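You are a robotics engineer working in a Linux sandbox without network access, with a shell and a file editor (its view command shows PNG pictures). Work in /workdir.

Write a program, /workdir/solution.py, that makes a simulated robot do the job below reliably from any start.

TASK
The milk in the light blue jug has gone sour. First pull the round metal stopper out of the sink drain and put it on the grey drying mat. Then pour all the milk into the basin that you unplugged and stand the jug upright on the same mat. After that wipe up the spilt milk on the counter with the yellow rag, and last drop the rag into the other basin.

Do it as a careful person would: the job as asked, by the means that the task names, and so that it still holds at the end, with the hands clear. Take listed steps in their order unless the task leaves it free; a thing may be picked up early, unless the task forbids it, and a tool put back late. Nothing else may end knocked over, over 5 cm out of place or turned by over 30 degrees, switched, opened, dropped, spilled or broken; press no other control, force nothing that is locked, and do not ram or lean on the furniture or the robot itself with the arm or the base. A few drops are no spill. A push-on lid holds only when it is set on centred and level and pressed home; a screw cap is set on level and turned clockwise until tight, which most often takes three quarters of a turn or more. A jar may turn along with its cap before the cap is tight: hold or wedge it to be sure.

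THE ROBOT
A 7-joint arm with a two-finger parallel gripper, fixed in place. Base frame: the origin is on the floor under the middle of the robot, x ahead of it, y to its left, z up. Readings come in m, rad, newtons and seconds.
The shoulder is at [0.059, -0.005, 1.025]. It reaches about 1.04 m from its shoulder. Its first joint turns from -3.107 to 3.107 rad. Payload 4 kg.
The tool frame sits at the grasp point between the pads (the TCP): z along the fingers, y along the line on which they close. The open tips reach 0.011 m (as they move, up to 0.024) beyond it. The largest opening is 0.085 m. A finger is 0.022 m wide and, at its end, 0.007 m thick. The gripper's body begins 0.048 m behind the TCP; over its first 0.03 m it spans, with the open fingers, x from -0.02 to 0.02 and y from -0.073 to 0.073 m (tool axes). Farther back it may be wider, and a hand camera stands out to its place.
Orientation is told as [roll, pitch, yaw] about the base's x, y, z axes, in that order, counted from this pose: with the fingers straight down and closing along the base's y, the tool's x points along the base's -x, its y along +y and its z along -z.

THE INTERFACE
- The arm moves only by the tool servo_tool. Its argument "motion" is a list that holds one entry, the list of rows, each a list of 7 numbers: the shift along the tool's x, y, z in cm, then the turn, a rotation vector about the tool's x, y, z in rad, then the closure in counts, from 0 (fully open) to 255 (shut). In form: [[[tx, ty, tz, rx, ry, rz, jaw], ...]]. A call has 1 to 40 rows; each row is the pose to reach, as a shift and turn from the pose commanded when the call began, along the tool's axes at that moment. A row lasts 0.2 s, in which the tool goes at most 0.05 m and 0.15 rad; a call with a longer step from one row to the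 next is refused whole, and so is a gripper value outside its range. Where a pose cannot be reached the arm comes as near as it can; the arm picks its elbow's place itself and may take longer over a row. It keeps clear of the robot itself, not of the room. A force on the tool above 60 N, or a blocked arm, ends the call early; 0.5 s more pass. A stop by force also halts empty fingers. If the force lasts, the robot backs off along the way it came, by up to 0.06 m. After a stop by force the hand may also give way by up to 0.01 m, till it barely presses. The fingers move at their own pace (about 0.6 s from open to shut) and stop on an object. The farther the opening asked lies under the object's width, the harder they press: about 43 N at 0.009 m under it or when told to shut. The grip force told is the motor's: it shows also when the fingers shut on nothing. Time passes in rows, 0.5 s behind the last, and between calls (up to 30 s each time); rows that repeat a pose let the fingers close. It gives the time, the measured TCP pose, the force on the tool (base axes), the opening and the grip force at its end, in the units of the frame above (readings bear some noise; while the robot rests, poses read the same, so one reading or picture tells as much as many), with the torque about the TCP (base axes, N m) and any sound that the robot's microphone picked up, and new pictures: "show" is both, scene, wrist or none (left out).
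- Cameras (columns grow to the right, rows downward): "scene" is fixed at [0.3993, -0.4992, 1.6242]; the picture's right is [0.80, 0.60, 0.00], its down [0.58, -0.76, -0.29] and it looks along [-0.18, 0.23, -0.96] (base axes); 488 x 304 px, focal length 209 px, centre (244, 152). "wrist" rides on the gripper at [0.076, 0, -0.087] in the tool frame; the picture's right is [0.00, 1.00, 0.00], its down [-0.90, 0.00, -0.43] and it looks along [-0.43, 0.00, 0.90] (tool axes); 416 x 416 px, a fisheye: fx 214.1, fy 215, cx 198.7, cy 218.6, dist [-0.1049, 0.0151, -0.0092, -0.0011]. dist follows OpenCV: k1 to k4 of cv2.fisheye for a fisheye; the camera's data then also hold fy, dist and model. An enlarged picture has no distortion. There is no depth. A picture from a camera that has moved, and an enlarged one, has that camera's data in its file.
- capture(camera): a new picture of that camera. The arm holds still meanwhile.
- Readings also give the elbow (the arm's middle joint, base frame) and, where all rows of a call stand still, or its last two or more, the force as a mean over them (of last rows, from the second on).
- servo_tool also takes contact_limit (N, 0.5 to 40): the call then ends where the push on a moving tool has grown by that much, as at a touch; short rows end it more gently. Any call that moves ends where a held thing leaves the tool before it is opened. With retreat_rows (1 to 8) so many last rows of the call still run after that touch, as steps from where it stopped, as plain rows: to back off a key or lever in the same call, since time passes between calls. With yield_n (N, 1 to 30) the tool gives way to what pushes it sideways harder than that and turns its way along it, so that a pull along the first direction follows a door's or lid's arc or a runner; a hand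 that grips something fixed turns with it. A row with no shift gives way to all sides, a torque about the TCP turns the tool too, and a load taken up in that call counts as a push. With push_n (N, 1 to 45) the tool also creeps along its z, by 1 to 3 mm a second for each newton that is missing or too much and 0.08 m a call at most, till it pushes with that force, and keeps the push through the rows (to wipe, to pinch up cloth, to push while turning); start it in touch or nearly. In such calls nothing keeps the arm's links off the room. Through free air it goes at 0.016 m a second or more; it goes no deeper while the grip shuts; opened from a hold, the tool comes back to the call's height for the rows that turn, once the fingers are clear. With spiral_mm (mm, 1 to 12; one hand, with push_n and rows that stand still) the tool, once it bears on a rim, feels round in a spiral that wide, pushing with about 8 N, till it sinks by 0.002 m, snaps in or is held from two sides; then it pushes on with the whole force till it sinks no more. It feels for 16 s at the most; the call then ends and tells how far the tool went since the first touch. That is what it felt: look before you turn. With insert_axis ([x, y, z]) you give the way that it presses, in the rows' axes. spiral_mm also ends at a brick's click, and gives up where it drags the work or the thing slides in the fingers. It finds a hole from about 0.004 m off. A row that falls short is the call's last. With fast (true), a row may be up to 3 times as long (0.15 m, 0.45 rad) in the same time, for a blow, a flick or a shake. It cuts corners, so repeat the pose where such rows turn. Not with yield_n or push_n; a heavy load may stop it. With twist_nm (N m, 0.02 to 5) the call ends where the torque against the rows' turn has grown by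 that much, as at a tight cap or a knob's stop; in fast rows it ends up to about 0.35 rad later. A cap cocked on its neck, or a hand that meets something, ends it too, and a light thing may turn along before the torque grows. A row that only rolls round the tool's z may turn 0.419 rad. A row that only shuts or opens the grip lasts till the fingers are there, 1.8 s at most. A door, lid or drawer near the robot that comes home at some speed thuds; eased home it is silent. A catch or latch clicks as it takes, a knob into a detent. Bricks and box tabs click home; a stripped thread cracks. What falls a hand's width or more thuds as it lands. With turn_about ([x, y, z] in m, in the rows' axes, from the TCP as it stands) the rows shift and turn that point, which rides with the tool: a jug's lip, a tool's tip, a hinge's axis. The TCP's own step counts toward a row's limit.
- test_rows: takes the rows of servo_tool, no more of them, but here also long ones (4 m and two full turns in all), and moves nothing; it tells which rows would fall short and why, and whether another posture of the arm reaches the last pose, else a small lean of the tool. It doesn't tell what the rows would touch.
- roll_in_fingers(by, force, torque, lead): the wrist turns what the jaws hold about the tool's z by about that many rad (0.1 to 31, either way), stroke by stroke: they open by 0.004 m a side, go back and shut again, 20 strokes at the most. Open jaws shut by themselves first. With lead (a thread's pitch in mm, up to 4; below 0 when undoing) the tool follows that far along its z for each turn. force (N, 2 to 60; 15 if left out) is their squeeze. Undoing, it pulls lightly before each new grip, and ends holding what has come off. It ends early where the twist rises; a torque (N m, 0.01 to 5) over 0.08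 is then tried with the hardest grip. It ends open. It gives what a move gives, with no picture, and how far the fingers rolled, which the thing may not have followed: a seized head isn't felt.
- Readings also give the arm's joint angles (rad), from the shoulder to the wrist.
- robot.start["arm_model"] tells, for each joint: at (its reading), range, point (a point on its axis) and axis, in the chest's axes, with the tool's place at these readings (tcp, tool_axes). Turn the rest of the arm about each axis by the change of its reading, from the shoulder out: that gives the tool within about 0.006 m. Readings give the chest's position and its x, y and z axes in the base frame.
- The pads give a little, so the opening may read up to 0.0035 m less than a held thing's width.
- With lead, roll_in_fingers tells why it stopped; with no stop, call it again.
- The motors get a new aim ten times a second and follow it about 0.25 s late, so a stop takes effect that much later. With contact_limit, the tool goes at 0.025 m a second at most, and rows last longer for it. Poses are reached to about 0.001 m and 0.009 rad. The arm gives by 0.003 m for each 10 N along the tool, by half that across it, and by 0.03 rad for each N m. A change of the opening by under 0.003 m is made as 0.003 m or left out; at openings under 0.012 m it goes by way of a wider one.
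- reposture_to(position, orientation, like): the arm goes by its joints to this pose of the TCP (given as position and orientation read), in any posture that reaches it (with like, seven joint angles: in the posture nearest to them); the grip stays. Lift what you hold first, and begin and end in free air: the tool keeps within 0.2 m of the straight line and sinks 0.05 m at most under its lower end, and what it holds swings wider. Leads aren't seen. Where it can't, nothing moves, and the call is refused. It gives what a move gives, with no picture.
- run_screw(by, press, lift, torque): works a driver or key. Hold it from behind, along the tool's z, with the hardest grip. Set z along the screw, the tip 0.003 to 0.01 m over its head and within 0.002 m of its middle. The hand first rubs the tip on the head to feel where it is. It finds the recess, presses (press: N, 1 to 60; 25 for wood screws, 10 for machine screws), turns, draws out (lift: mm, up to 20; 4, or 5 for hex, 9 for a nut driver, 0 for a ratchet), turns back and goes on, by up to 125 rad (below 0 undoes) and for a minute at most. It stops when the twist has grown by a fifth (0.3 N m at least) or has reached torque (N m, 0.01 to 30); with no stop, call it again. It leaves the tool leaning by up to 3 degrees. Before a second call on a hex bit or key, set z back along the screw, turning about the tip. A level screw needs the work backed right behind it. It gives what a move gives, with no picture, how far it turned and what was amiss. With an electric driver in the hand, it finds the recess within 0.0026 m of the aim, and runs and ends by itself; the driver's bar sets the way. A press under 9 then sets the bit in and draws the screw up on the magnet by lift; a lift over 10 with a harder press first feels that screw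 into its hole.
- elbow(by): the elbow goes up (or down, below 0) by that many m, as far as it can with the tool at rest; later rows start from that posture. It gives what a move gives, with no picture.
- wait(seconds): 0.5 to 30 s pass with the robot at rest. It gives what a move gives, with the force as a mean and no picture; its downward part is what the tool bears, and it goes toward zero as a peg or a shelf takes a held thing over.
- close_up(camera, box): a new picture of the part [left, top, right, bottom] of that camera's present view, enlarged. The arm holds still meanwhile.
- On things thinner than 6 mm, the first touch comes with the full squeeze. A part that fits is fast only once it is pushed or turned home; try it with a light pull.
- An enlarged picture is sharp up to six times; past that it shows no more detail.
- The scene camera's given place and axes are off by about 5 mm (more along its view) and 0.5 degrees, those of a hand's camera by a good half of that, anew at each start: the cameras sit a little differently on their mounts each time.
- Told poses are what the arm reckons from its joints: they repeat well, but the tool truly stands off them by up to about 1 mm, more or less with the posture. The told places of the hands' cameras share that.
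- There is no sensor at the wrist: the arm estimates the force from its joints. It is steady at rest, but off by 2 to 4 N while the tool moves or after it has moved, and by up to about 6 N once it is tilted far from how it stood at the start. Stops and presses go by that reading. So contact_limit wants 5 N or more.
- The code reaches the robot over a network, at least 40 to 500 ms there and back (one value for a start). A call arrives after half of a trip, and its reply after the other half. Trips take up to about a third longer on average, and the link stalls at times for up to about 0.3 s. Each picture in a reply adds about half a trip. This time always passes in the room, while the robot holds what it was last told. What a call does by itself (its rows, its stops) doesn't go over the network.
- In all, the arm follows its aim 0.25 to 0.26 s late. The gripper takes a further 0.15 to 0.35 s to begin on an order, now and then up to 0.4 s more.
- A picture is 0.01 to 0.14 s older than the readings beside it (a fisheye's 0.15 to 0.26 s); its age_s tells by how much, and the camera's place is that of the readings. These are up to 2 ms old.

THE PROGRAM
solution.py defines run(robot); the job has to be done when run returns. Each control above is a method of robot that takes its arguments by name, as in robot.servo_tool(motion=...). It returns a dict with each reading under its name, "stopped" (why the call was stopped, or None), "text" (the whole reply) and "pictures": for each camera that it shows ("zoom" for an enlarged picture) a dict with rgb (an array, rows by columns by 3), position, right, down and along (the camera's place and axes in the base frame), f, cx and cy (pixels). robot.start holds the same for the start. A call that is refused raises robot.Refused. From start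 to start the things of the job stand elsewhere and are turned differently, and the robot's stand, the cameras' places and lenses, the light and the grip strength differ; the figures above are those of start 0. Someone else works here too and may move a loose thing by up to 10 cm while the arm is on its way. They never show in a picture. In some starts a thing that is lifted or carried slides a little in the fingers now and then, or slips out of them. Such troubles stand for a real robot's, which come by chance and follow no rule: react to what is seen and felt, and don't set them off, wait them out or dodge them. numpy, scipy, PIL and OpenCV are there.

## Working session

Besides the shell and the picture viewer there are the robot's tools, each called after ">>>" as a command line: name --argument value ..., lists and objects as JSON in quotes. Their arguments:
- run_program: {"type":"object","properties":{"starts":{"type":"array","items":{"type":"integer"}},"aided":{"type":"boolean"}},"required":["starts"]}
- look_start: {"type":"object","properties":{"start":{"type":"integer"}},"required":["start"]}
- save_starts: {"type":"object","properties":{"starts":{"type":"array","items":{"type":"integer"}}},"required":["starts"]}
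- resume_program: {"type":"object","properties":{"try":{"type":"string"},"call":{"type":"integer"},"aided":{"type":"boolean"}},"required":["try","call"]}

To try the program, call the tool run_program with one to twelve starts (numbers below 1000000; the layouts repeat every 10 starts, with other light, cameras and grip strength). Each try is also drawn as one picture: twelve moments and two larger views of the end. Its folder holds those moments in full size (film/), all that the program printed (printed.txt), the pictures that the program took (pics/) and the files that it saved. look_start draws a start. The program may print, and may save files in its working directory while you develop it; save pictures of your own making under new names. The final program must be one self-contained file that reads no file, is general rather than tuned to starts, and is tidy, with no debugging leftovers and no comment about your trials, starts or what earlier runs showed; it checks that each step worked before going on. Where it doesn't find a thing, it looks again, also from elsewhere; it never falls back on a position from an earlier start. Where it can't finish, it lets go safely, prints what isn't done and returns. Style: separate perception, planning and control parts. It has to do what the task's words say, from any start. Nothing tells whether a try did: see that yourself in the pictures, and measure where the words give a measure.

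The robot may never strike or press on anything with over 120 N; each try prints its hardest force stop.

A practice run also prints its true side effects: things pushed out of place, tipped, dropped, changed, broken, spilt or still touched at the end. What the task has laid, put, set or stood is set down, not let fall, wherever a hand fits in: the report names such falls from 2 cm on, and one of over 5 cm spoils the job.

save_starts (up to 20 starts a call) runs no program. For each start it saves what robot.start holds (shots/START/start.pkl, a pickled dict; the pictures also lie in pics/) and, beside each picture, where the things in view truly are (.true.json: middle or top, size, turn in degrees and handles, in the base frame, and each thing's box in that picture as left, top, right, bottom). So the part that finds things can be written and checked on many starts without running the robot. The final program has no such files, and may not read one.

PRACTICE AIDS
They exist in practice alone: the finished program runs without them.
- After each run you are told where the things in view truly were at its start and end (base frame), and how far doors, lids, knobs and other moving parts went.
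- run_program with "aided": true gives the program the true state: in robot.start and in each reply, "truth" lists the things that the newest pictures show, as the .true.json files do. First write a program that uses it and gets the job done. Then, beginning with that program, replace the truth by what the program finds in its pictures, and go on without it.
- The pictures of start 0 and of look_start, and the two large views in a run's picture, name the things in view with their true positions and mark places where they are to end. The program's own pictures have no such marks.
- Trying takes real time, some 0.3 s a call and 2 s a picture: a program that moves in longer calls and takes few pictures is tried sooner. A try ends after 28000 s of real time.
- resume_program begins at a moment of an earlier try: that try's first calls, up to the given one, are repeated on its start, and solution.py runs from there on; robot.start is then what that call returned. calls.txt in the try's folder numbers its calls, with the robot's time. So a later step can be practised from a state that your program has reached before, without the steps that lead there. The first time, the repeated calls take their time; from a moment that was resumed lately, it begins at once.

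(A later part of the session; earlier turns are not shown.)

```bash
cd /workdir && sed -n 1060,1564p solution.py
```

```text
BRISK, STEADY, GENTLE = (0.04, 0.12), (0.02, 0.06), (0.005, 0.03)  # longest step and turn of a row


class Arm:
    """Moves the tool and the fingers, and keeps the latest readings."""

    def __init__(self, robot, plan):
        self.robot, self.plan = robot, plan
        self.jaw = OPEN
        self.trail = []  # the poses gone through since the fingers last opened or shut
        self.stalled = False  # whether the last move fell short without touching anything
        self.read(robot.start)

    def read(self, reply):
        axes = Rotation.from_euler('xyz', reply['orientation']).as_matrix() @ FINGERS_DOWN
        self.pose = Pose(np.array(reply['position'], float), axes)
        self.joints, self.width = np.array(reply['joint angles']), reply['width']
        return reply

    @property
    def holding(self):
        return self.jaw == SHUT and self.width > 0.0015

    def follow(self, poses, pace, **options):
        """Go through the poses; returns why the arm did not get to the last one, or None."""
        while poses:
            poses = [self.plan.within_reach(pose) for pose in subdivide(self.pose, poses, *pace)]
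            poses = subdivide(self.pose, poses, 0.045, 0.14)
            batch, poses = poses[:40], poses[40:]
            steps = [self.pose.inverse() @ pose for pose in batch]
            rows = [np.r_[100 * step.p, turn_vector(step.R)].tolist() + [self.jaw] for step in steps]
            self.trail += batch
            stopped = self.read(self.robot.servo_tool(motion=[rows], **options))['stopped']
            distance, angle = gap(self.pose, batch[-1])
            self.stalled = not stopped and (distance > 0.02 or angle > 0.12)
            if stopped or self.stalled:
                return stopped or 'the arm fell short of a pose'
        return None

    def move(self, poses, pace=BRISK, **options):
        trouble = self.follow(poses, pace, **options)
        if trouble:
            raise Setback(trouble)

    def feel(self, pose, force=8):
        """Go slowly to a pose; returns whether something was touched on the way."""
        return self.follow([pose], GENTLE, contact_limit=force) is not None

    def rise(self, by, pace=BRISK):
        self.move([self.pose.shifted(by * UP)], pace)

    def grip(self, jaw, rows=1, **options):
        self.jaw = jaw
        self.read(self.robot.servo_tool(motion=[[[0, 0, 0, 0, 0, 0, jaw]] * rows], **options))
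        self.trail = [self.pose]

    def wait(self, seconds):
        self.read(self.robot.wait(seconds=seconds))

    def picture(self):
        """A wrist picture, taken once the hand has come to rest."""
        self.wait(0.5)
        return self.robot.capture(camera='wrist')['pictures']['wrist']

    def reposture(self, pose, joints):
        angles = Rotation.from_matrix(pose.R @ FINGERS_DOWN.T).as_euler('xyz')
        self.read(self.robot.reposture_to(position=pose.p.tolist(), orientation=angles.tolist(), like=joints.tolist()))


class Job:
    """The steps of the job. Each looks first, acts, checks the result and raises Setback if that is amiss."""

    def __init__(self, robot):
        self.plan = Planner(robot.start)
        self.arm = Arm(robot, self.plan)
        self.mount, self.white = upright(np.zeros(3)), np.ones(3)  # corrections of the wrist camera
        self.surveys = 0
        self.drain = self.other_drain = self.stopper = self.rag = None
        self.grid = self.mat = self.stone = None  # a grid on the counter, and what its cells showed at first
        self.jug_places, self.spills = [], []
        self.release = OPEN  # the closure that lets go of what is being handled

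    # Getting about and looking

    def take_posture(self, pose):
        """Bring the arm into its usual posture at a pose in free air, if it is far from that."""
        joints = self.plan.kinematics.solve([pose])[0][0]
        if np.abs(joints - self.arm.joints).max() > 0.35:
            with contextlib.suppress(self.arm.robot.Refused):
                self.arm.reposture(pose, joints)

    def travel(self, goal):
        departure, arrival = self.plan.transit(self.arm.pose, goal)
        if len(departure) > 1:
            self.arm.move(departure)
            self.take_posture(departure[-1])
            departure = []
        self.arm.move(departure + arrival)

    def look(self):
        view = View(self.arm.picture(), self.arm.pose, self.arm.width, self.white)
        view.pose = view.pose @ self.mount
        return view

    def look_from(self, pose):
        self.travel(pose)
        return self.look()

    def look_down(self, point, distance):
        """A view of a point from above; for a point down in a basin the hand stays over the rim."""
        return self.look_from(self.plan.looking(point, max(distance, self.plan.counter + 0.17 - point[2])))

    def look_twice(self, point):
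        side = 0.07 * heading(self.plan.azimuth(point) + math.pi / 2)
        return [self.look_down(point + sign * side, 0.28) for sign in (-1, 1)]

    def look_round(self):
        poses = self.plan.survey(self.surveys, self.arm.pose.p)
        self.surveys += 1
        views = [self.look_from(poses[0])]
        for pose in poses[1:]:
            self.arm.move([pose])
            views.append(self.look())
        return views

    def look_aslant(self, point):
        perch, poses = self.plan.slanting_looks(point)
        self.travel(perch)
        views = []
        for pose in poses:
            views.append(self.look_from(pose))
            self.arm.move([perch])
        return views

    def counter_grid(self, cell):
        return Grid(at_height(self.plan.shoulder, self.plan.counter), 0.95, cell)

    def find_things(self):
        """Look round, calibrate the camera on the stone, and note where everything is."""
        plan = self.plan
        self.take_posture(plan.perch(plan.azimuth(self.arm.pose.p)))
        self.mount = upright(np.zeros(3))
        views = self.look_round()
        counter = rough_counter_height(views)
        self.mount, plan.counter = calibrate(views + self.look_aslant(stoniest_place(views, counter)), counter)
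        for view in views:
            view.pose = view.pose @ self.mount
        drains = sorted(find_drains(views, plan.counter), key=lambda drain: -drain.shine)
        if len(drains) < 2:
            raise Setback('the two drains were not found')
        self.drain, self.other_drain, self.white = drains[0].point, drains[1].point, drains[0].white
        self.stopper = self.drain
        across = np.cross(self.drain - self.other_drain, UP)
        plan.inward = bearing(across * np.dot(across, self.drain - plan.shoulder))
        for view in views:
            view.balance(self.white)
        self.grid = self.counter_grid(0.004)
        self.mat, self.stone = find_mat(views, self.grid), bare_stone(views, self.grid)
        if self.mat is None:
            raise Setback('the mat was not found')
        self.note_loose_things(views)

    def note_loose_things(self, views):
        plan = self.plan
        self.jug_places = jug_candidates(views, plan.shoulder, 0.85, plan.counter)
        rag = find_rag(views, plan.counter)
        self.rag = None if rag is None else rag.mean(0)

    def search(self):
        """Look round anew for the loose things, with the fingers close together so that they hide less."""
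        if not self.arm.holding:
            self.arm.jaw = ROUND_HANDLE
        views = self.look_round()
        self.note_loose_things(views)
        return views

    def not_found(self, name):
        """Search for the sake of the next attempt, and give up this one."""
        self.search()
        return Setback(f'{name} was not found')

    def share_on_mat(self, point, radius):
        return self.mat[self.grid.distances(point) < radius].mean()

    # The stopper

    def unplug(self):
        if not self.stopper_is_on_mat():
            self.take_stopper()
            self.put_stopper_on_mat()
            if not self.stopper_is_on_mat():
                raise Setback('the stopper is not on the mat')

    def stopper_spot(self):
        spot = self.plan.mat_spot(self.grid, self.mat, self.drain)
        return spot + (MAT_THICKNESS + STOPPER_HEIGHT / 2) * UP

    def stopper_is_on_mat(self):
        """Find the stopper: where it last was, or else anywhere from the mat to the drain."""
        spot = self.stopper_spot()
        for place in (self.stopper, at_height((self.drain + spot) / 2, spot[2]), self.drain, spot):
            view = self.look_down(place, 0.28)
            found = find_stopper_anywhere(view, place, self.drain, spot[2])
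            if found is not None:
                self.stopper = found
                return (self.share_on_mat(found, STOPPER_RADIUS + 0.006) > 0.99
                        and shows_mat_round(view, at_height(found, self.plan.counter)))
        raise Setback('the stopper was not found')

    def take_stopper(self):
        arm = self.arm
        arm.jaw = self.release = ROUND_KNOB
        view = self.look_from(self.plan.knob_grasp(self.stopper).shifted(0.09 * UP))
        stopper = find_stopper(view, self.stopper, 0.03, least=0.45)
        if stopper is None:
            raise Setback('the stopper is no longer under the hand')
        grasp = self.plan.knob_grasp(stopper)
        arm.move([grasp.shifted(0.03 * UP)])
        if arm.feel(grasp.shifted(-0.02 * UP)):
            arm.rise(0.005, GENTLE)
        arm.grip(SHUT)
        arm.rise(0.03, GENTLE)
        if abs(arm.width - KNOB_WIDTH) > 0.008:
            raise Setback('the fingers missed the stopper\'s knob')

    def put_stopper_on_mat(self):
        arm, spot = self.arm, self.stopper_spot()
        down = self.plan.knob_grasp(spot, along_mat=True)
        over = down.shifted(0.06 * UP)
        self.stopper = spot
        arm.move([Pose(at_height(arm.pose.p, over.p[2]), arm.pose.R), over, down.shifted(0.025 * UP)])
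        if arm.feel(down.shifted(-0.012 * UP), 6) and arm.pose.p[2] > down.p[2] + 0.006:
            arm.feel(down.shifted(-0.012 * UP), 8)
        arm.grip(ROUND_KNOB)
        arm.rise(0.1)

    # The jug

    def empty_jug(self):
        jug, full = self.locate_jug()
        if full or not self.stands_on_mat(jug):
            for _ in range(5):
                if self.plan.handle_is_handy(jug) or self.stands_on_mat(jug):
                    break
                self.turn_jug(jug)
                jug, _ = self.locate_jug()
            grip = self.take_jug(jug)
            self.pour(grip)
            self.put_jug_on_mat(grip)
            jug, full = self.locate_jug()
            if full or not self.stands_on_mat(jug):
                raise Setback('there is still milk in the jug' if full else 'the jug does not stand on the mat')

    def jug_spot(self):
        return self.plan.mat_spot(self.grid, self.mat, self.drain, taken=self.stopper) + MAT_THICKNESS * UP

    def stands_on_mat(self, jug):
        return self.share_on_mat(jug.p, JUG_WALL[0][1]) > 0.85

    def locate_jug(self):
        """The pose of the standing jug, and whether there is milk in it, which shows only from straight above."""
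        for place in self.jug_places:
            for _ in range(3):
                view = self.look_down(place + 0.1 * UP, 0.21)
                jug = find_jug(view, place)
                if jug is None:
                    break
                place, off = at_height(jug.p, place[2]), apart(jug.p, place)
                if off < 0.03:
                    self.jug_places = [place]
                    return upright(place, jug.yaw), holds_milk(view, jug)
        raise self.not_found('the jug')

    def recheck_jug(self, jug):
        """The jug's pose as seen from where the hand is now, provided that it has hardly changed."""
        fit = refine_jug(self.look(), jug, (0.008, 0.004, 0.003))
        if fit.quality < 0.4 or apart(fit.pose.p, jug.p) > 0.012 or abs(wrap(fit.pose.yaw - jug.yaw)) > 0.2:
            raise Setback('the jug is not where it was')
        return upright(at_height(fit.pose.p, jug.p[2]), fit.pose.yaw)

    def turn_jug(self, jug):
        arm = self.arm
        over, *stroke = self.plan.jug_turn(jug)
        arm.jaw = self.release = ROUND_WALL
        self.travel(over)
        shift = self.recheck_jug(jug).p - jug.p
        stroke = [pose.shifted(shift) for pose in stroke]
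        arm.move([stroke[0].shifted(0.045 * UP)])
        if arm.feel(stroke[0]) and arm.feel(stroke[0]):
            raise Setback('the fingers met the jug\'s rim')
        arm.grip(SHUT)
        arm.move(stroke[1:], STEADY)
        arm.grip(ROUND_WALL)
        arm.rise(0.07, STEADY)

    def take_jug(self, jug):
        """Lift the jug by its handle; returns the tool's pose in the jug's frame."""
        arm = self.arm
        arm.jaw = self.release = ROUND_HANDLE
        self.travel(self.plan.handle_approach(jug)[0])
        jug = self.recheck_jug(jug)
        arm.move(self.plan.handle_approach(jug)[1:2], STEADY)
        jug = self.recheck_jug(jug)
        _, before, at = self.plan.handle_approach(jug)
        arm.move([before], STEADY)
        if arm.feel(at) and arm.feel(at):
            raise Setback('the fingers did not get round the handle')
        arm.move([jug @ HANDLE_GRIP], GENTLE)
        arm.grip(SHUT)
        grip = jug.inverse() @ arm.pose
        arm.rise(0.015, GENTLE)
        if abs(arm.width - HANDLE_WIDTH) > 0.002:
            raise Setback('the fingers do not hold the straight part of the handle')
        if gap(grip, self.check_grip(grip))[1] > radians(15):
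            raise Setback('the jug has swung in the fingers')
        return grip

    def check_grip(self, grip):
        """The tool's pose in the frame of the held jug, corrected if that has slid or swung in the fingers."""
        view = self.look()
        if not self.arm.holding:
            raise Setback('the jug has left the fingers')
        fit = fit_held_jug(view, self.arm.pose @ grip.inverse(), self.arm.pose)
        seen = fit.pose.inverse() @ self.arm.pose
        distance, angle = gap(grip, seen)
        return grip if fit.quality < 0.45 or (distance < 0.008 and angle < radians(6)) else workable(seen)

    def pour(self, grip):
        """Carry the jug to the unplugged basin, empty it and bring it upright again."""
        def tilting(first, last, step):
            return [plan.pouring(self.drain, tilt) @ grip for tilt in np.arange(first, last + step / 2, step)]

        arm, plan = self.arm, self.plan
        way = plan.jug_to_basin(arm.pose @ grip.inverse(), self.drain, self.stopper_spot())
        arm.move([jug @ grip for jug in way], STEADY)
        if not arm.holding:
            raise Setback('the jug has left the fingers')
        arm.move(tilting(0, 39, 3) + tilting(40, 115, 1.5))
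        arm.wait(4)
        arm.move(tilting(115, 0, -5))

    def put_jug_on_mat(self, grip):
        """Bring the jug over the mat, correct for how it hangs there, and set it down."""
        arm, plan = self.arm, self.plan
        spot = self.jug_spot()
        self.jug_places.insert(0, spot)
        for _ in range(2):
            grip = self.check_grip(grip)
            jug = plan.jug_on_mat(spot, grip)
            arm.move([leaning(jug.shifted(0.055 * UP)) @ grip], STEADY)
        down = jug @ grip
        arm.move([leaning(jug.shifted(0.022 * UP)) @ grip, down.shifted(0.015 * UP)], STEADY)
        if arm.feel(down.shifted(-0.006 * UP), 6) and arm.pose.p[2] > down.p[2] + 0.005:
            arm.feel(down.shifted(-0.006 * UP), 8)
        arm.grip(ROUND_HANDLE)
        over, before, at = plan.handle_approach(jug, grip)
        arm.move([at], GENTLE)
        arm.move([before, over], STEADY)

    # The rag

    def wipe(self):
        self.spills = self.spills or self.locate_spills()
        if not self.arm.holding:
            self.take_rag()
        while self.spills:
            self.wipe_up(self.spills[0])
            del self.spills[0]

    def locate_spills(self):
        """The milk that was spilt at the start, and any puddles that have come about since."""
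        views = self.search()
        puddles = fresh_puddles(views, self.grid, self.stone & (self.grid.distances(self.jug_spot()) > 0.13))
        spill = find_spill(views, self.counter_grid(0.003), puddles)
        if spill is not None:
            spill = find_spill(self.look_twice(spill.mean(0)), Grid(spill.mean(0), 0.2, 0.002), puddles)
        if spill is None:
            raise Setback('the spilt milk was not found')
        return [spill] + puddles

    def take_rag(self):
        arm, plan = self.arm, self.plan
        arm.jaw = self.release = OPEN
        rag = None if self.rag is None else find_rag(self.look_twice(self.rag), plan.counter)
        if rag is None:
            raise self.not_found('the rag')
        self.rag = rag.mean(0)
        grasp = plan.rag_grasp(rag, (self.drain, self.other_drain))
        view = self.look_from(Pose(at_height(grasp.p, plan.counter + 0.12), grasp.R))
        if not shows_rag(view, self.rag):
            raise Setback('the rag is not where it was')
        arm.move([grasp.shifted(0.06 * UP)])
        arm.feel(grasp.shifted(-0.01 * UP))
        arm.grip(SHUT, rows=8, push_n=8)
        arm.rise(0.03, GENTLE)
        arm.rise(plan.counter + 0.12 - arm.pose.p[2], STEADY)
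        if not arm.holding:
            raise Setback('the fingers missed the rag')

    def carry_rag(self, goal):
        way = self.plan.rag_way(self.arm.pose.p, goal.p, self.stopper_spot())
        try:
            self.arm.move(way)
            self.take_posture(way[-1])
            self.arm.move([goal])
        finally:
            self.rag = at_height(self.arm.pose.p, self.plan.counter)

    def wipe_up(self, spill):
        """Wipe over a spill again and again, until a further pass makes no difference and no milk shows."""
        arm, plan = self.arm, self.plan
        middle = spill.mean(0)
        watch = plan.looking_past(middle, self.drain)
        self.carry_rag(watch)
        self.rag = middle
        before = self.look()
        for number in range(6):
            path = plan.wiping(spill, number)
            first = Pose(middle, path[0].R) if number == 0 else path[0]
            arm.move([first.shifted(0.17 * UP), first.shifted(0.055 * UP)])
            arm.feel(first.shifted(0.015 * UP), 6)
            if number == 0:
                arm.wait(2)
            arm.move([Pose(at_height(pose.p, arm.pose.p[2]), pose.R) for pose in path], STEADY, push_n=5)
            arm.move([plan.reaching(at_height(arm.pose.p, watch.p[2])), watch])
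            after = self.look()
            if not arm.holding:
                raise Setback('the rag slipped from the fingers')
            if number and darkening(before, after, spill) < 0.07:
                left = milk_left([after, self.look_from(watch.shifted(-0.08 * UP))], spill)
                if not left:
                    return
                spill = np.concatenate([spill] + left)
            before = after
        raise Setback('milk still shows on the counter')

    def drop_rag(self):
        arm = self.arm
        if not arm.holding and not self.rag_is_in_basin():
            self.take_rag()
        if arm.holding:
            drop = self.plan.rag_drop(self.other_drain, self.drain)
            self.carry_rag(drop.shifted(0.22 * UP))
            arm.move([drop], STEADY)
            arm.grip(ROUND_KNOB)
            self.rag = at_height(drop.p, self.other_drain[2])
            arm.rise(0.2, STEADY)
            if not self.rag_is_in_basin():
                raise Setback('the rag is not in the other basin')

    def rag_is_in_basin(self):
        floor = at_height(self.plan.rag_drop(self.other_drain, self.drain).p, self.other_drain[2])
        rag = find_rag(self.look_twice(floor), self.plan.counter)
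        if rag is None:
            return False
        self.rag = rag.mean(0)
        return self.rag[2] < self.plan.counter - 0.09 and apart(self.rag, self.other_drain) < 0.19

    # Setbacks

    def attempt(self, step, times):
        """Try a step until it passes its checks, getting clear after each setback."""
        for _ in range(times):
            try:
                step()
                return True
            except (Setback, self.arm.robot.Refused) as trouble:
                print(f'Setback: {trouble}')
                self.get_clear(keep_rag=True)
        return False

    def get_clear(self, keep_rag=False):
        """Set down what is held where it was taken, and withdraw the hand into free air."""
        arm = self.arm
        if arm.stalled:
            arm.follow(way_back(arm.pose, arm.trail)[:10], STEADY)
        if not (keep_rag and arm.holding and self.release == OPEN):
            if arm.holding:
                *way, source = way_back(arm.pose, arm.trail)
                astray = arm.follow(way[:-2], STEADY)
                arm.feel(arm.pose.shifted(-0.3 * UP) if astray else source)
            arm.grip(self.release)
        back = arm.pose.shifted(-0.06 * arm.pose.R[:, 2])
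        if arm.pose.p[2] < self.plan.clear_height:
            arm.follow([back, Pose(at_height(back.p, max(back.p[2], self.plan.clear_height)), back.R)], STEADY)

    def park(self):
        self.arm.follow([self.plan.perch(self.plan.azimuth(self.arm.pose.p))], BRISK)


def run(robot):
    job = Job(robot)
    steps = ((job.find_things, 3, 'find the sink and the mat'),
             (job.unplug, 5, 'put the stopper on the mat'),
             (job.empty_jug, 7, 'pour the milk away and stand the jug on the mat'),
             (job.wipe, 5, 'wipe up the spilt milk'),
             (job.drop_rag, 4, 'drop the rag into the other basin'))
    for index, (step, times, _) in enumerate(steps):
        if not job.attempt(step, times):
            job.get_clear()
            print('Not done: ' + '; '.join(name for *_, name in steps[index:]) + '.')
            break
    else:
        print('All steps are done.')
    job.park()
```

```bash
cd /workdir && for d in runs/044_start*; do echo "== $d $(cmp $d/solution.py solution.py && echo same)"; cat $d/printed.txt; done; ls -d runs/*start66 runs/*start6 runs/*start[1-5]6 runs/*start420646 2>/dev/null; echo; grep -n -i "left\|slip" runs/044_start760396/calls.txt | cut -c1-400 | head; echo; grep -l -i "left the\|leaves" runs/*/calls.txt | head -40
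```

```text
== runs/044_start104730 same
All steps are done.
== runs/044_start215841 same
All steps are done.
== runs/044_start326952 same
All steps are done.
== runs/044_start437063 same
All steps are done.
== runs/044_start548174 same
All steps are done.
== runs/044_start659285 same
Setback: stopped in row 16: the held thing left the tool; the commanded pose is now the measured one
All steps are done.
== runs/044_start760396 same
Setback: stopped in row 6: the held thing left the tool; the commanded pose is now the measured one
All steps are done.
== runs/044_start871407 same
All steps are done.
== runs/044_start93629 same
All steps are done.
== runs/044_start982518 same
All steps are done.
runs/012_start26
runs/013_start26
runs/016_start36
runs/017_start36
runs/018_start36
runs/019_start46
runs/022_start46
runs/023_start56
runs/024_start66
runs/025_start420646
runs/038_start56
```

```bash
cd /workdir && for d in runs/*start*; do if [ -f $d/printed.txt ] && grep -q "held thing left" $d/printed.txt; then echo "== $d"; grep -n "held thing left" $d/printed.txt | cut -c1-200; fi; done; echo; sed -n 1,5p runs/044_start760396/calls.txt | cut -c1-300; echo ...; sed -n 36,62p runs/044_start760396/calls.txt | cut -c1-330
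```

```text
== runs/005_start7
36:STOP stopped in row 5: the held thing left the tool; the commanded pose is now the measured one
== runs/015_start21
1:Setback: stopped in row 7: the held thing left the tool; the commanded pose is now the measured one
2:Setback: stopped in row 7: the held thing left the tool; the commanded pose is now the measured one
== runs/017_start30
1:Setback: stopped in row 18: the held thing left the tool; the commanded pose is now the measured one
== runs/017_start37
1:Setback: stopped in row 18: the held thing left the tool; the commanded pose is now the measured one
== runs/019_start43
1:Setback: stopped in row 19: the held thing left the tool; the commanded pose is now the measured one
== runs/020_start47
1:Setback: injected: the held thing left the tool
== runs/020_start48
2:Setback: injected: the held thing left the tool
== runs/021_start40
1:Setback: injected: the held thing left the tool
3:Setback: injected: the held thing left the tool
== runs/021_start42
4:Setback: injected: the held thing left the tool
== runs/021_start43
1:Setback: injected: the held thing left the tool
== runs/021_start45
1:Setback: injected: the held thing left the tool
2:Setback: injected: the held thing left the tool
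== runs/021_start49
3:Setback: injected: the held thing left the tool
== runs/022_start43
1:Setback: injected: the held thing left the tool
== runs/022_start45
1:Setback: injected: the held thing left the tool
2:Setback: injected: the held thing left the tool
== runs/022_start46
1:Setback: stopped in row 8: the held thing left the tool; the commanded pose is now the measured one
3:Setback: injected: the held thing left the tool
== runs/024_start66
1:Setback: stopped in row 6: the held thing left the tool; the commanded pose is now the measured one
== runs/044_start659285
1:Setback: stopped in row 16: the held thing left the tool; the commanded pose is now the measured one
== runs/044_start760396
1:Setback: stopped in row 6: the held thing left the tool; the commanded pose is now the measured one

1 8.0 s reposture_to
2 14.2 s servo_tool
3 15.6 s servo_tool
4 16.7 s wait
5 16.9 s capture
...
36 81.9 s servo_tool
37 83.0 s wait
38 83.2 s capture
39 86.1 s servo_tool
40 87.2 s wait
41 87.4 s capture
42 88.5 s servo_tool
43 91.0 s servo_tool
44 91.8 s servo_tool
45 93.6 s servo_tool
46 95.2 s servo_tool
47 96.7 s servo_tool
48 100.7 s servo_tool
49 103.0 s servo_tool
50 104.1 s wait
51 104.3 s capture
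52 107.4 s servo_tool
53 108.5 s wait
54 108.7 s capture
55 111.8 s servo_tool
56 114.7 s servo_tool
57 115.8 s wait
58 116.0 s capture
59 117.2 s servo_tool
60 119.8 s servo_tool
61 120.7 s servo_tool
62 122.2 s servo_tool
```

>>> run_program --starts '[613370,724481,835592,946603,157714,268825,379936,480047,591158,802269]'

```text
start 613370: the program ran to its end; ended at 443 s after 207 calls; force stops 0; side effects: none; picture: runs/045_start613370/film.png
truly, at the start (base frame, m): sink stopper middle [0.38, -0.493, 0.742], turned -45.0 degrees; drying mat middle [0.763, -0.093, 0.917], turned -46.0 degrees; milk jug middle [0.502, 0.153, 0.975], turned 9.0 degrees; washing-up sink middle [0.38, -0.493, 0.811], turned -45.0 degrees; yellow rag middle [0.175, -0.566, 0.915], its own corners [[0.098, -0.528, 0.884], [0.207, -0.639, 0.881], [0.253, -0.602, 0.896], [0.144, -0.49, 0.894]], 47% lying open; disposer sink middle [0.1, -0.772, 0.824], turned -45.0 degrees
truly, at the end (base frame, m): sink stopper middle [0.537, -0.089, 0.935], turned -12.0 degrees; drying mat middle [0.763, -0.093, 0.917], turned -46.0 degrees; milk jug middle [0.633, -0.203, 0.979], turned -159.0 degrees; washing-up sink middle [0.38, -0.493, 0.811], turned -45.0 degrees; yellow rag middle [0.102, -0.657, 0.76], its own corners [[0.074, -0.684, 0.75], [0.166, -0.651, 0.748], [0.124, -0.607, 0.748], [0.057, -0.64, 0.748]], 45% lying open; disposer sink middle [0.1, -0.772, 0.824], turned -45.0 degrees; loofah scrubber middle [0.259, -0.646, 0.938]
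truly, parts that move: faucet lever turns from 0 (shut) to 28 (open) degrees: -0 at the start, -0 to -0 on the way, -0 at the end; faucet spout turns from -45 (shut) to 45 (open) degrees: 33 at the start, 33 to 33 on the way, 33 at the end; range front right burner dial turns from 0 (shut) to 240 (open) degrees: 0 at the start, 0 to 0 on the way, 0 at the end; range back right burner dial turns from 0 (shut) to 240 (open) degrees: 0 at the start, 0 to 0 on the way, 0 at the end; faucet mixer turns from -40 (shut) to 40 (open) degrees: 30 at the start, 30 to 30 on the way, 30 at the end; disposer plate turns from 0 (shut) to 360 (open) degrees: 0 at the start, 0 to 0 on the way, 0 at the end; narrow drawer slides from 0 (shut) to 420 (open) mm: 0 at the start, 0 to 0 on the way, 0 at the end; hand soap pump slides from 0 (shut) to 13 (open) mm: -0 at the start, -0 to -0 on the way, -0 at the end
All steps are done.

start 724481: the program ran to its end; ended at 505 s after 284 calls; force stops 0; side effects: none; picture: runs/045_start724481/film.png
truly, at the start (base frame, m): sink stopper middle [0.617, 0.12, 0.742], turned 0.0 degrees; drying mat middle [0.646, 0.615, 0.917], turned -1.0 degrees; milk jug middle [0.239, 0.554, 0.975], turned 0.0 degrees; washing-up sink middle [0.617, 0.12, 0.811], turned 0.0 degrees; yellow rag middle [0.524, -0.076, 0.915], its own corners [[0.443, -0.104, 0.884], [0.598, -0.106, 0.881], [0.604, -0.047, 0.896], [0.448, -0.044, 0.894]], 47% lying open; disposer sink middle [0.617, -0.275, 0.824], turned 0.0 degrees; loofah scrubber middle [0.64, -0.074, 0.938]
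truly, at the end (base frame, m): sink stopper middle [0.482, 0.46, 0.935], turned 9.0 degrees; drying mat middle [0.646, 0.615, 0.917], turned -1.0 degrees; milk jug middle [0.628, 0.446, 0.979], turned -93.0 degrees; washing-up sink middle [0.617, 0.12, 0.811], turned 0.0 degrees; yellow rag middle [0.542, -0.187, 0.761], its own corners [[0.61, -0.17, 0.748], [0.508, -0.183, 0.749], [0.5, -0.235, 0.748], [0.55, -0.235, 0.747]], 37% lying open; disposer sink middle [0.617, -0.275, 0.824], turned 0.0 degrees; loofah scrubber middle [0.64, -0.074, 0.938]; faucet lever middle [0.833, -0.075, 1.063], turned to -0.0 degrees (shut 0.0, open 28.0); faucet spout middle [0.824, -0.085, 1.008], turned to 33.0 degrees (shut -45.0, open 45.0)
truly, parts that move: faucet lever turns from 0 (shut) to 28 (open) degrees: -0 at the start, -0 to -0 on the way, -0 at the end; faucet spout turns from -45 (shut) to 45 (open) degrees: 33 at the start, 33 to 33 on the way, 33 at the end; faucet mixer turns from -40 (shut) to 40 (open) degrees: 30 at the start, 30 to 30 on the way, 30 at the end; first sink cabinet door turns from 0 (shut) to 90 (open) degrees: 0 at the start, 0 to 0 on the way, 0 at the end; narrow drawer slides from 0 (shut) to 420 (open) mm: 0 at the start, 0 to 0 on the way, 0 at the end; disposer plate turns from 0 (shut) to 360 (open) degrees: 0 at the start, 0 to 0 on the way, 0 at the end; second sink cabinet door turns from 0 (shut) to 105 (open) degrees: 0 at the start, 0 to 0 on the way, 0 at the end
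Setback: the rag is not in the other basin
Setback: the rag was not found
Setback: the rag is not where it was
All steps are done.

start 835592: the program ran to its end; ended at 402 s after 194 calls; force stops 0; side effects: none; picture: runs/045_start835592/film.png
truly, at the start (base frame, m): sink stopper middle [0.451, -0.493, 0.742], turned -45.0 degrees; drying mat middle [0.867, -0.059, 0.917], turned -46.0 degrees; milk jug middle [0.549, 0.107, 0.975], turned -52.0 degrees; washing-up sink middle [0.451, -0.493, 0.811], turned -45.0 degrees; yellow rag middle [0.246, -0.566, 0.915], its own corners [[0.169, -0.528, 0.884], [0.278, -0.639, 0.881], [0.324, -0.602, 0.896], [0.215, -0.49, 0.894]], 47% lying open; disposer sink middle [0.171, -0.772, 0.824], turned -45.0 degrees
truly, at the end (base frame, m): sink stopper middle [0.641, -0.057, 0.935], turned -19.0 degrees; drying mat middle [0.867, -0.059, 0.917], turned -46.0 degrees; milk jug middle [0.732, -0.163, 0.979], turned -137.0 degrees; washing-up sink middle [0.451, -0.493, 0.811], turned -45.0 degrees; yellow rag middle [0.17, -0.661, 0.758], its own corners [[0.16, -0.74, 0.747], [0.228, -0.637, 0.748], [0.194, -0.616, 0.748], [0.125, -0.652, 0.752]], 49% lying open; disposer sink middle [0.171, -0.772, 0.824], turned -45.0 degrees; loofah scrubber middle [0.33, -0.646, 0.938]
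truly, parts that move: range front right burner dial turns from 0 (shut) to 240 (open) degrees: 0 at the start, 0 to 0 on the way, 0 at the end; faucet spout turns from -45 (shut) to 45 (open) degrees: 33 at the start, 33 to 33 on the way, 33 at the end; faucet lever turns from 0 (shut) to 28 (open) degrees: -0 at the start, -0 to -0 on the way, -0 at the end; faucet mixer turns from -40 (shut) to 40 (open) degrees: 30 at the start, 30 to 30 on the way, 30 at the end; disposer plate turns from 0 (shut) to 360 (open) degrees: 0 at the start, 0 to 0 on the way, 0 at the end; narrow drawer slides from 0 (shut) to 420 (open) mm: 0 at the start, 0 to 0 on the way, 0 at the end; hand soap pump slides from 0 (shut) to 13 (open) mm: -0 at the start, -0 to -0 on the way, -0 at the end
All steps are done.

start 946603: the program ran to its end; ended at 366 s after 192 calls; force stops 0; side effects: none; picture: runs/045_start946603/film.png
truly, at the start (base frame, m): sink stopper middle [0.717, 0.02, 0.742], turned 0.0 degrees; drying mat middle [0.705, 0.581, 0.917], turned -1.0 degrees; milk jug middle [0.312, 0.562, 0.975], turned 1.0 degrees; washing-up sink middle [0.717, 0.02, 0.811], turned 0.0 degrees; yellow rag middle [0.624, -0.176, 0.915], its own corners [[0.543, -0.204, 0.884], [0.698, -0.206, 0.881], [0.704, -0.147, 0.896], [0.548, -0.144, 0.894]], 47% lying open; disposer sink middle [0.717, -0.375, 0.824], turned 0.0 degrees
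truly, at the end (base frame, m): sink stopper middle [0.54, 0.423, 0.935], turned 19.0 degrees; drying mat middle [0.705, 0.581, 0.917], turned -1.0 degrees; milk jug middle [0.683, 0.412, 0.979], turned -88.0 degrees; washing-up sink middle [0.717, 0.02, 0.811], turned 0.0 degrees; yellow rag middle [0.638, -0.294, 0.757], its own corners [[0.649, -0.35, 0.748], [0.677, -0.232, 0.748], [0.587, -0.262, 0.75], [0.594, -0.301, 0.748]], 51% lying open; disposer sink middle [0.717, -0.375, 0.824], turned 0.0 degrees; loofah scrubber middle [0.74, -0.174, 0.938]
truly, parts that move: faucet spout turns from -45 (shut) to 45 (open) degrees: 33 at the start, 33 to 33 on the way, 33 at the end; faucet lever turns from 0 (shut) to 28 (open) degrees: -0 at the start, -0 to -0 on the way, -0 at the end; first sink cabinet door turns from 0 (shut) to 90 (open) degrees: 0 at the start, 0 to 0 on the way, 0 at the end; disposer plate turns from 0 (shut) to 360 (open) degrees: 0 at the start, 0 to 0 on the way, 0 at the end; narrow drawer slides from 0 (shut) to 420 (open) mm: 0 at the start, 0 to 0 on the way, 0 at the end; faucet mixer turns from -40 (shut) to 40 (open) degrees: 30 at the start, 30 to 30 on the way, 30 at the end; hand soap pump slides from 0 (shut) to 13 (open) mm: -0 at the start, -0 to -0 on the way, -0 at the end
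All steps are done.

start 157714: the program ran to its end; ended at 388 s after 194 calls; force stops 0; side effects: none; picture: runs/045_start157714/film.png
truly, at the start (base frame, m): sink stopper middle [0.451, -0.422, 0.742], turned -45.0 degrees; drying mat middle [0.858, -0.129, 0.917], turned -46.0 degrees; milk jug middle [0.52, 0.197, 0.975], turned 170.0 degrees; washing-up sink middle [0.451, -0.422, 0.811], turned -45.0 degrees; yellow rag middle [0.246, -0.495, 0.915], its own corners [[0.169, -0.457, 0.884], [0.278, -0.569, 0.881], [0.324, -0.531, 0.896], [0.215, -0.419, 0.894]], 47% lying open; disposer sink middle [0.171, -0.701, 0.824], turned -45.0 degrees; loofah scrubber middle [0.33, -0.575, 0.938]
truly, at the end (base frame, m): sink stopper middle [0.626, -0.123, 0.935], turned -22.0 degrees; drying mat middle [0.858, -0.129, 0.917], turned -46.0 degrees; milk jug middle [0.728, -0.235, 0.979], turned -142.0 degrees; washing-up sink middle [0.451, -0.422, 0.811], turned -45.0 degrees; yellow rag middle [0.174, -0.585, 0.759], its own corners [[0.15, -0.649, 0.748], [0.235, -0.607, 0.748], [0.189, -0.546, 0.748], [0.135, -0.57, 0.749]], 46% lying open; disposer sink middle [0.171, -0.701, 0.824], turned -45.0 degrees; loofah scrubber middle [0.33, -0.575, 0.938]
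truly, parts that move: faucet lever turns from 0 (shut) to 28 (open) degrees: -0 at the start, -0 to -0 on the way, -0 at the end; faucet spout turns from -45 (shut) to 45 (open) degrees: 33 at the start, 33 to 33 on the way, 33 at the end; faucet mixer turns from -40 (shut) to 40 (open) degrees: 30 at the start, 30 to 30 on the way, 30 at the end; disposer plate turns from 0 (shut) to 360 (open) degrees: 0 at the start, 0 to 0 on the way, 0 at the end; narrow drawer slides from 0 (shut) to 420 (open) mm: 0 at the start, 0 to 0 on the way, 0 at the end
All steps are done.

start 268825: the program ran to its end; ended at 424 s after 191 calls; force stops 0; side effects: none; picture: runs/045_start268825/film.png
truly, at the start (base frame, m): sink stopper middle [0.617, 0.22, 0.742], turned 0.0 degrees; drying mat middle [0.699, 0.715, 0.917], turned -1.0 degrees; milk jug middle [0.224, 0.686, 0.975], turned -141.0 degrees; washing-up sink middle [0.617, 0.22, 0.811], turned 0.0 degrees; yellow rag middle [0.524, 0.024, 0.915], its own corners [[0.443, -0.004, 0.884], [0.598, -0.006, 0.881], [0.604, 0.053, 0.896], [0.448, 0.056, 0.894]], 47% lying open; disposer sink middle [0.617, -0.175, 0.824], turned 0.0 degrees
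truly, at the end (base frame, m): sink stopper middle [0.532, 0.554, 0.935], turned -1.0 degrees; drying mat middle [0.699, 0.715, 0.917], turned -1.0 degrees; milk jug middle [0.674, 0.549, 0.979], turned -95.0 degrees; washing-up sink middle [0.617, 0.22, 0.811], turned 0.0 degrees; yellow rag middle [0.538, -0.09, 0.76], its own corners [[0.495, -0.083, 0.748], [0.512, -0.12, 0.749], [0.564, -0.158, 0.747], [0.583, -0.031, 0.749]], 41% lying open; disposer sink middle [0.617, -0.175, 0.824], turned 0.0 degrees; loofah scrubber middle [0.64, 0.026, 0.938]; faucet lever middle [0.833, 0.025, 1.063], turned to -0.0 degrees (shut 0.0, open 28.0); faucet spout middle [0.824, 0.015, 1.008], turned to 33.0 degrees (shut -45.0, open 45.0)
truly, parts that move: faucet lever turns from 0 (shut) to 28 (open) degrees: -0 at the start, -0 to -0 on the way, -0 at the end; faucet spout turns from -45 (shut) to 45 (open) degrees: 33 at the start, 33 to 33 on the way, 33 at the end; faucet mixer turns from -40 (shut) to 40 (open) degrees: 30 at the start, 30 to 30 on the way, 30 at the end; hand soap pump slides from 0 (shut) to 13 (open) mm: -0 at the start, -0 to -0 on the way, -0 at the end; first sink cabinet door turns from 0 (shut) to 90 (open) degrees: 0 at the start, 0 to 0 on the way, 0 at the end; narrow drawer slides from 0 (shut) to 420 (open) mm: 0 at the start, 0 to 0 on the way, 0 at the end; disposer plate turns from 0 (shut) to 360 (open) degrees: 0 at the start, 0 to 0 on the way, 0 at the end
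All steps are done.

start 379936: the program ran to its end; ended at 427 s after 207 calls; force stops 0; side effects: none; picture: runs/045_start379936/film.png
truly, at the start (base frame, m): sink stopper middle [0.38, -0.422, 0.742], turned -45.0 degrees; drying mat middle [0.762, -0.104, 0.917], turned -46.0 degrees; milk jug middle [0.405, 0.192, 0.975], turned 47.0 degrees; washing-up sink middle [0.38, -0.422, 0.811], turned -45.0 degrees; yellow rag middle [0.176, -0.495, 0.915], its own corners [[0.098, -0.457, 0.884], [0.207, -0.569, 0.881], [0.253, -0.531, 0.896], [0.145, -0.419, 0.894]], 47% lying open; disposer sink middle [0.101, -0.701, 0.824], turned -45.0 degrees; loofah scrubber middle [0.259, -0.576, 0.938]
truly, at the end (base frame, m): sink stopper middle [0.533, -0.093, 0.935], turned -20.0 degrees; drying mat middle [0.762, -0.104, 0.917], turned -46.0 degrees; milk jug middle [0.615, -0.201, 0.979], turned -151.0 degrees; washing-up sink middle [0.38, -0.422, 0.811], turned -45.0 degrees; yellow rag middle [0.098, -0.583, 0.76], its own corners [[0.082, -0.621, 0.747], [0.173, -0.582, 0.748], [0.1, -0.533, 0.748], [0.061, -0.59, 0.751]], 43% lying open; disposer sink middle [0.101, -0.701, 0.824], turned -45.0 degrees; loofah scrubber middle [0.259, -0.576, 0.938]; faucet lever middle [0.395, -0.712, 1.063], turned to -0.0 degrees (shut 0.0, open 28.0)
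truly, parts that move: faucet lever turns from 0 (shut) to 28 (open) degrees: -0 at the start, -0 to -0 on the way, -0 at the end; faucet spout turns from -45 (shut) to 45 (open) degrees: 33 at the start, 33 to 33 on the way, 33 at the end; faucet mixer turns from -40 (shut) to 40 (open) degrees: 30 at the start, 30 to 30 on the way, 30 at the end; range front right burner dial turns from 0 (shut) to 240 (open) degrees: 0 at the start, 0 to 0 on the way, 0 at the end; disposer plate turns from 0 (shut) to 360 (open) degrees: 0 at the start, 0 to 0 on the way, 0 at the end; narrow drawer slides from 0 (shut) to 420 (open) mm: 0 at the start, 0 to 0 on the way, 0 at the end
All steps are done.

start 480047: the program ran to its end; ended at 468 s after 195 calls; force stops 0; side effects: none; picture: runs/045_start480047/film.png
truly, at the start (base frame, m): sink stopper middle [0.617, -0.08, 0.742], turned 0.0 degrees; drying mat middle [0.605, 0.498, 0.917], turned -1.0 degrees; milk jug middle [0.225, 0.475, 0.975], turned -71.0 degrees; washing-up sink middle [0.617, -0.08, 0.811], turned 0.0 degrees; yellow rag middle [0.524, -0.276, 0.915], its own corners [[0.443, -0.304, 0.884], [0.598, -0.306, 0.881], [0.604, -0.247, 0.896], [0.448, -0.244, 0.894]], 47% lying open; disposer sink middle [0.617, -0.475, 0.824], turned 0.0 degrees; bamboo dish rack middle [0.618, 0.57, 1.046], turned -1.0 degrees
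truly, at the end (base frame, m): sink stopper middle [0.432, 0.337, 0.935], turned 28.0 degrees; drying mat middle [0.605, 0.498, 0.917], turned -1.0 degrees; milk jug middle [0.579, 0.325, 0.979], turned -113.0 degrees; washing-up sink middle [0.617, -0.08, 0.811], turned 0.0 degrees; yellow rag middle [0.54, -0.398, 0.756], its own corners [[0.559, -0.457, 0.749], [0.569, -0.338, 0.748], [0.514, -0.355, 0.748], [0.501, -0.416, 0.748]], 50% lying open; disposer sink middle [0.617, -0.475, 0.824], turned 0.0 degrees; loofah scrubber middle [0.64, -0.274, 0.938]
truly, parts that move: range front right burner dial turns from 0 (shut) to 240 (open) degrees: 0 at the start, 0 to 0 on the way, 0 at the end; faucet lever turns from 0 (shut) to 28 (open) degrees: -0 at the start, -0 to -0 on the way, -0 at the end; faucet spout turns from -45 (shut) to 45 (open) degrees: 33 at the start, 33 to 33 on the way, 33 at the end; faucet mixer turns from -40 (shut) to 40 (open) degrees: 30 at the start, 30 to 30 on the way, 30 at the end; disposer plate turns from 0 (shut) to 360 (open) degrees: 0 at the start, 0 to 0 on the way, 0 at the end; narrow drawer slides from 0 (shut) to 420 (open) mm: 0 at the start, 0 to 0 on the way, 0 at the end; hand soap pump slides from 0 (shut) to 13 (open) mm: -0 at the start, -0 to -0 on the way, -0 at the end
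All steps are done.

start 591158: the program ran to its end; ended at 398 s after 205 calls; force stops 0; side effects: none; picture: runs/045_start591158/film.png
truly, at the start (base frame, m): sink stopper middle [0.617, 0.12, 0.742], turned 0.0 degrees; drying mat middle [0.605, 0.663, 0.917], turned -1.0 degrees; milk jug middle [0.276, 0.624, 0.975], turned 112.0 degrees; washing-up sink middle [0.617, 0.12, 0.811], turned 0.0 degrees; yellow rag middle [0.524, -0.076, 0.915], its own corners [[0.443, -0.104, 0.884], [0.598, -0.106, 0.881], [0.604, -0.047, 0.896], [0.448, -0.044, 0.894]], 47% lying open; disposer sink middle [0.617, -0.275, 0.824], turned 0.0 degrees
truly, at the end (base frame, m): sink stopper middle [0.448, 0.501, 0.935], turned 7.0 degrees; drying mat middle [0.605, 0.663, 0.917], turned -1.0 degrees; milk jug middle [0.596, 0.492, 0.979], turned -94.0 degrees; washing-up sink middle [0.617, 0.12, 0.811], turned 0.0 degrees; yellow rag middle [0.53, -0.202, 0.759], its own corners [[0.544, -0.26, 0.749], [0.56, -0.148, 0.75], [0.488, -0.151, 0.748], [0.483, -0.209, 0.749]], 47% lying open; disposer sink middle [0.617, -0.275, 0.824], turned 0.0 degrees; loofah scrubber middle [0.64, -0.074, 0.938]; faucet lever middle [0.833, -0.075, 1.063], turned to -0.0 degrees (shut 0.0, open 28.0); faucet spout middle [0.824, -0.085, 1.008], turned to 33.0 degrees (shut -45.0, open 45.0)
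truly, parts that move: faucet lever turns from 0 (shut) to 28 (open) degrees: -0 at the start, -0 to -0 on the way, -0 at the end; faucet spout turns from -45 (shut) to 45 (open) degrees: 33 at the start, 33 to 33 on the way, 33 at the end; faucet mixer turns from -40 (shut) to 40 (open) degrees: 30 at the start, 30 to 30 on the way, 30 at the end; disposer plate turns from 0 (shut) to 360 (open) degrees: 0 at the start, 0 to 0 on the way, 0 at the end; narrow drawer slides from 0 (shut) to 420 (open) mm: 0 at the start, 0 to 0 on the way, 0 at the end; hand soap pump slides from 0 (shut) to 13 (open) mm: -0 at the start, -0 to -0 on the way, -0 at the end
All steps are done.

start 802269: the program ran to its end; ended at 297 s after 159 calls; force stops 0; side effects: none; picture: runs/045_start802269/film.png
truly, at the start (base frame, m): sink stopper middle [0.567, -0.13, 0.742], turned 0.0 degrees; drying mat middle [0.555, 0.436, 0.917], turned -1.0 degrees; milk jug middle [0.215, 0.422, 0.975], turned 90.0 degrees; washing-up sink middle [0.567, -0.13, 0.811], turned 0.0 degrees; yellow rag middle [0.474, -0.326, 0.915], its own corners [[0.393, -0.354, 0.884], [0.548, -0.356, 0.881], [0.554, -0.297, 0.896], [0.398, -0.294, 0.894]], 47% lying open; disposer sink middle [0.567, -0.525, 0.824], turned 0.0 degrees; bamboo dish rack middle [0.568, 0.508, 1.046], turned -1.0 degrees; tall candle middle [0.757, 0.299, 1.021], turned -30.0 degrees; smoked tumbler middle [0.715, 0.54, 1.125], turned 3.0 degrees
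truly, at the end (base frame, m): sink stopper middle [0.455, 0.273, 0.935], turned 35.0 degrees; drying mat middle [0.555, 0.436, 0.917], turned -1.0 degrees; milk jug middle [0.213, 0.372, 0.975], turned -97.0 degrees; washing-up sink middle [0.567, -0.13, 0.811], turned 0.0 degrees; yellow rag middle [0.474, -0.326, 0.915], its own corners [[0.393, -0.354, 0.884], [0.548, -0.356, 0.881], [0.554, -0.297, 0.896], [0.398, -0.294, 0.894]], 47% lying open; disposer sink middle [0.567, -0.525, 0.824], turned 0.0 degrees; glass candle middle [0.11, 0.63, 0.993], turned 0.0 degrees; bamboo dish rack middle [0.568, 0.508, 1.046], turned -1.0 degrees; bamboo cutlery holder middle [0.378, 0.709, 0.99], turned 0.0 degrees
truly, parts that move: range front right burner dial turns from 0 (shut) to 240 (open) degrees: 0 at the start, 0 to 0 on the way, 0 at the end; faucet lever turns from 0 (shut) to 28 (open) degrees: -0 at the start, -0 to -0 on the way, -0 at the end; faucet spout turns from -45 (shut) to 45 (open) degrees: 33 at the start, 33 to 33 on the way, 33 at the end; faucet mixer turns from -40 (shut) to 40 (open) degrees: 30 at the start, 30 to 30 on the way, 30 at the end; first sink cabinet door turns from 0 (shut) to 90 (open) degrees: 0 at the start, 0 to 0 on the way, 0 at the end; disposer plate turns from 0 (shut) to 360 (open) degrees: 0 at the start, 0 to 0 on the way, 0 at the end; narrow drawer slides from 0 (shut) to 420 (open) mm: 0 at the start, 0 to 0 on the way, 0 at the end
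Setback: the arm fell short of a pose
Setback: the arm fell short of a pose
Setback: the arm fell short of a pose
Setback: the arm fell short of a pose
Setback: the arm fell short of a pose
Setback: the arm fell short of a pose
Setback: the arm fell short of a pose
Not done: pour the milk away and stand the jug on the mat; wipe up the spilt milk; drop the rag into the other basin.
```

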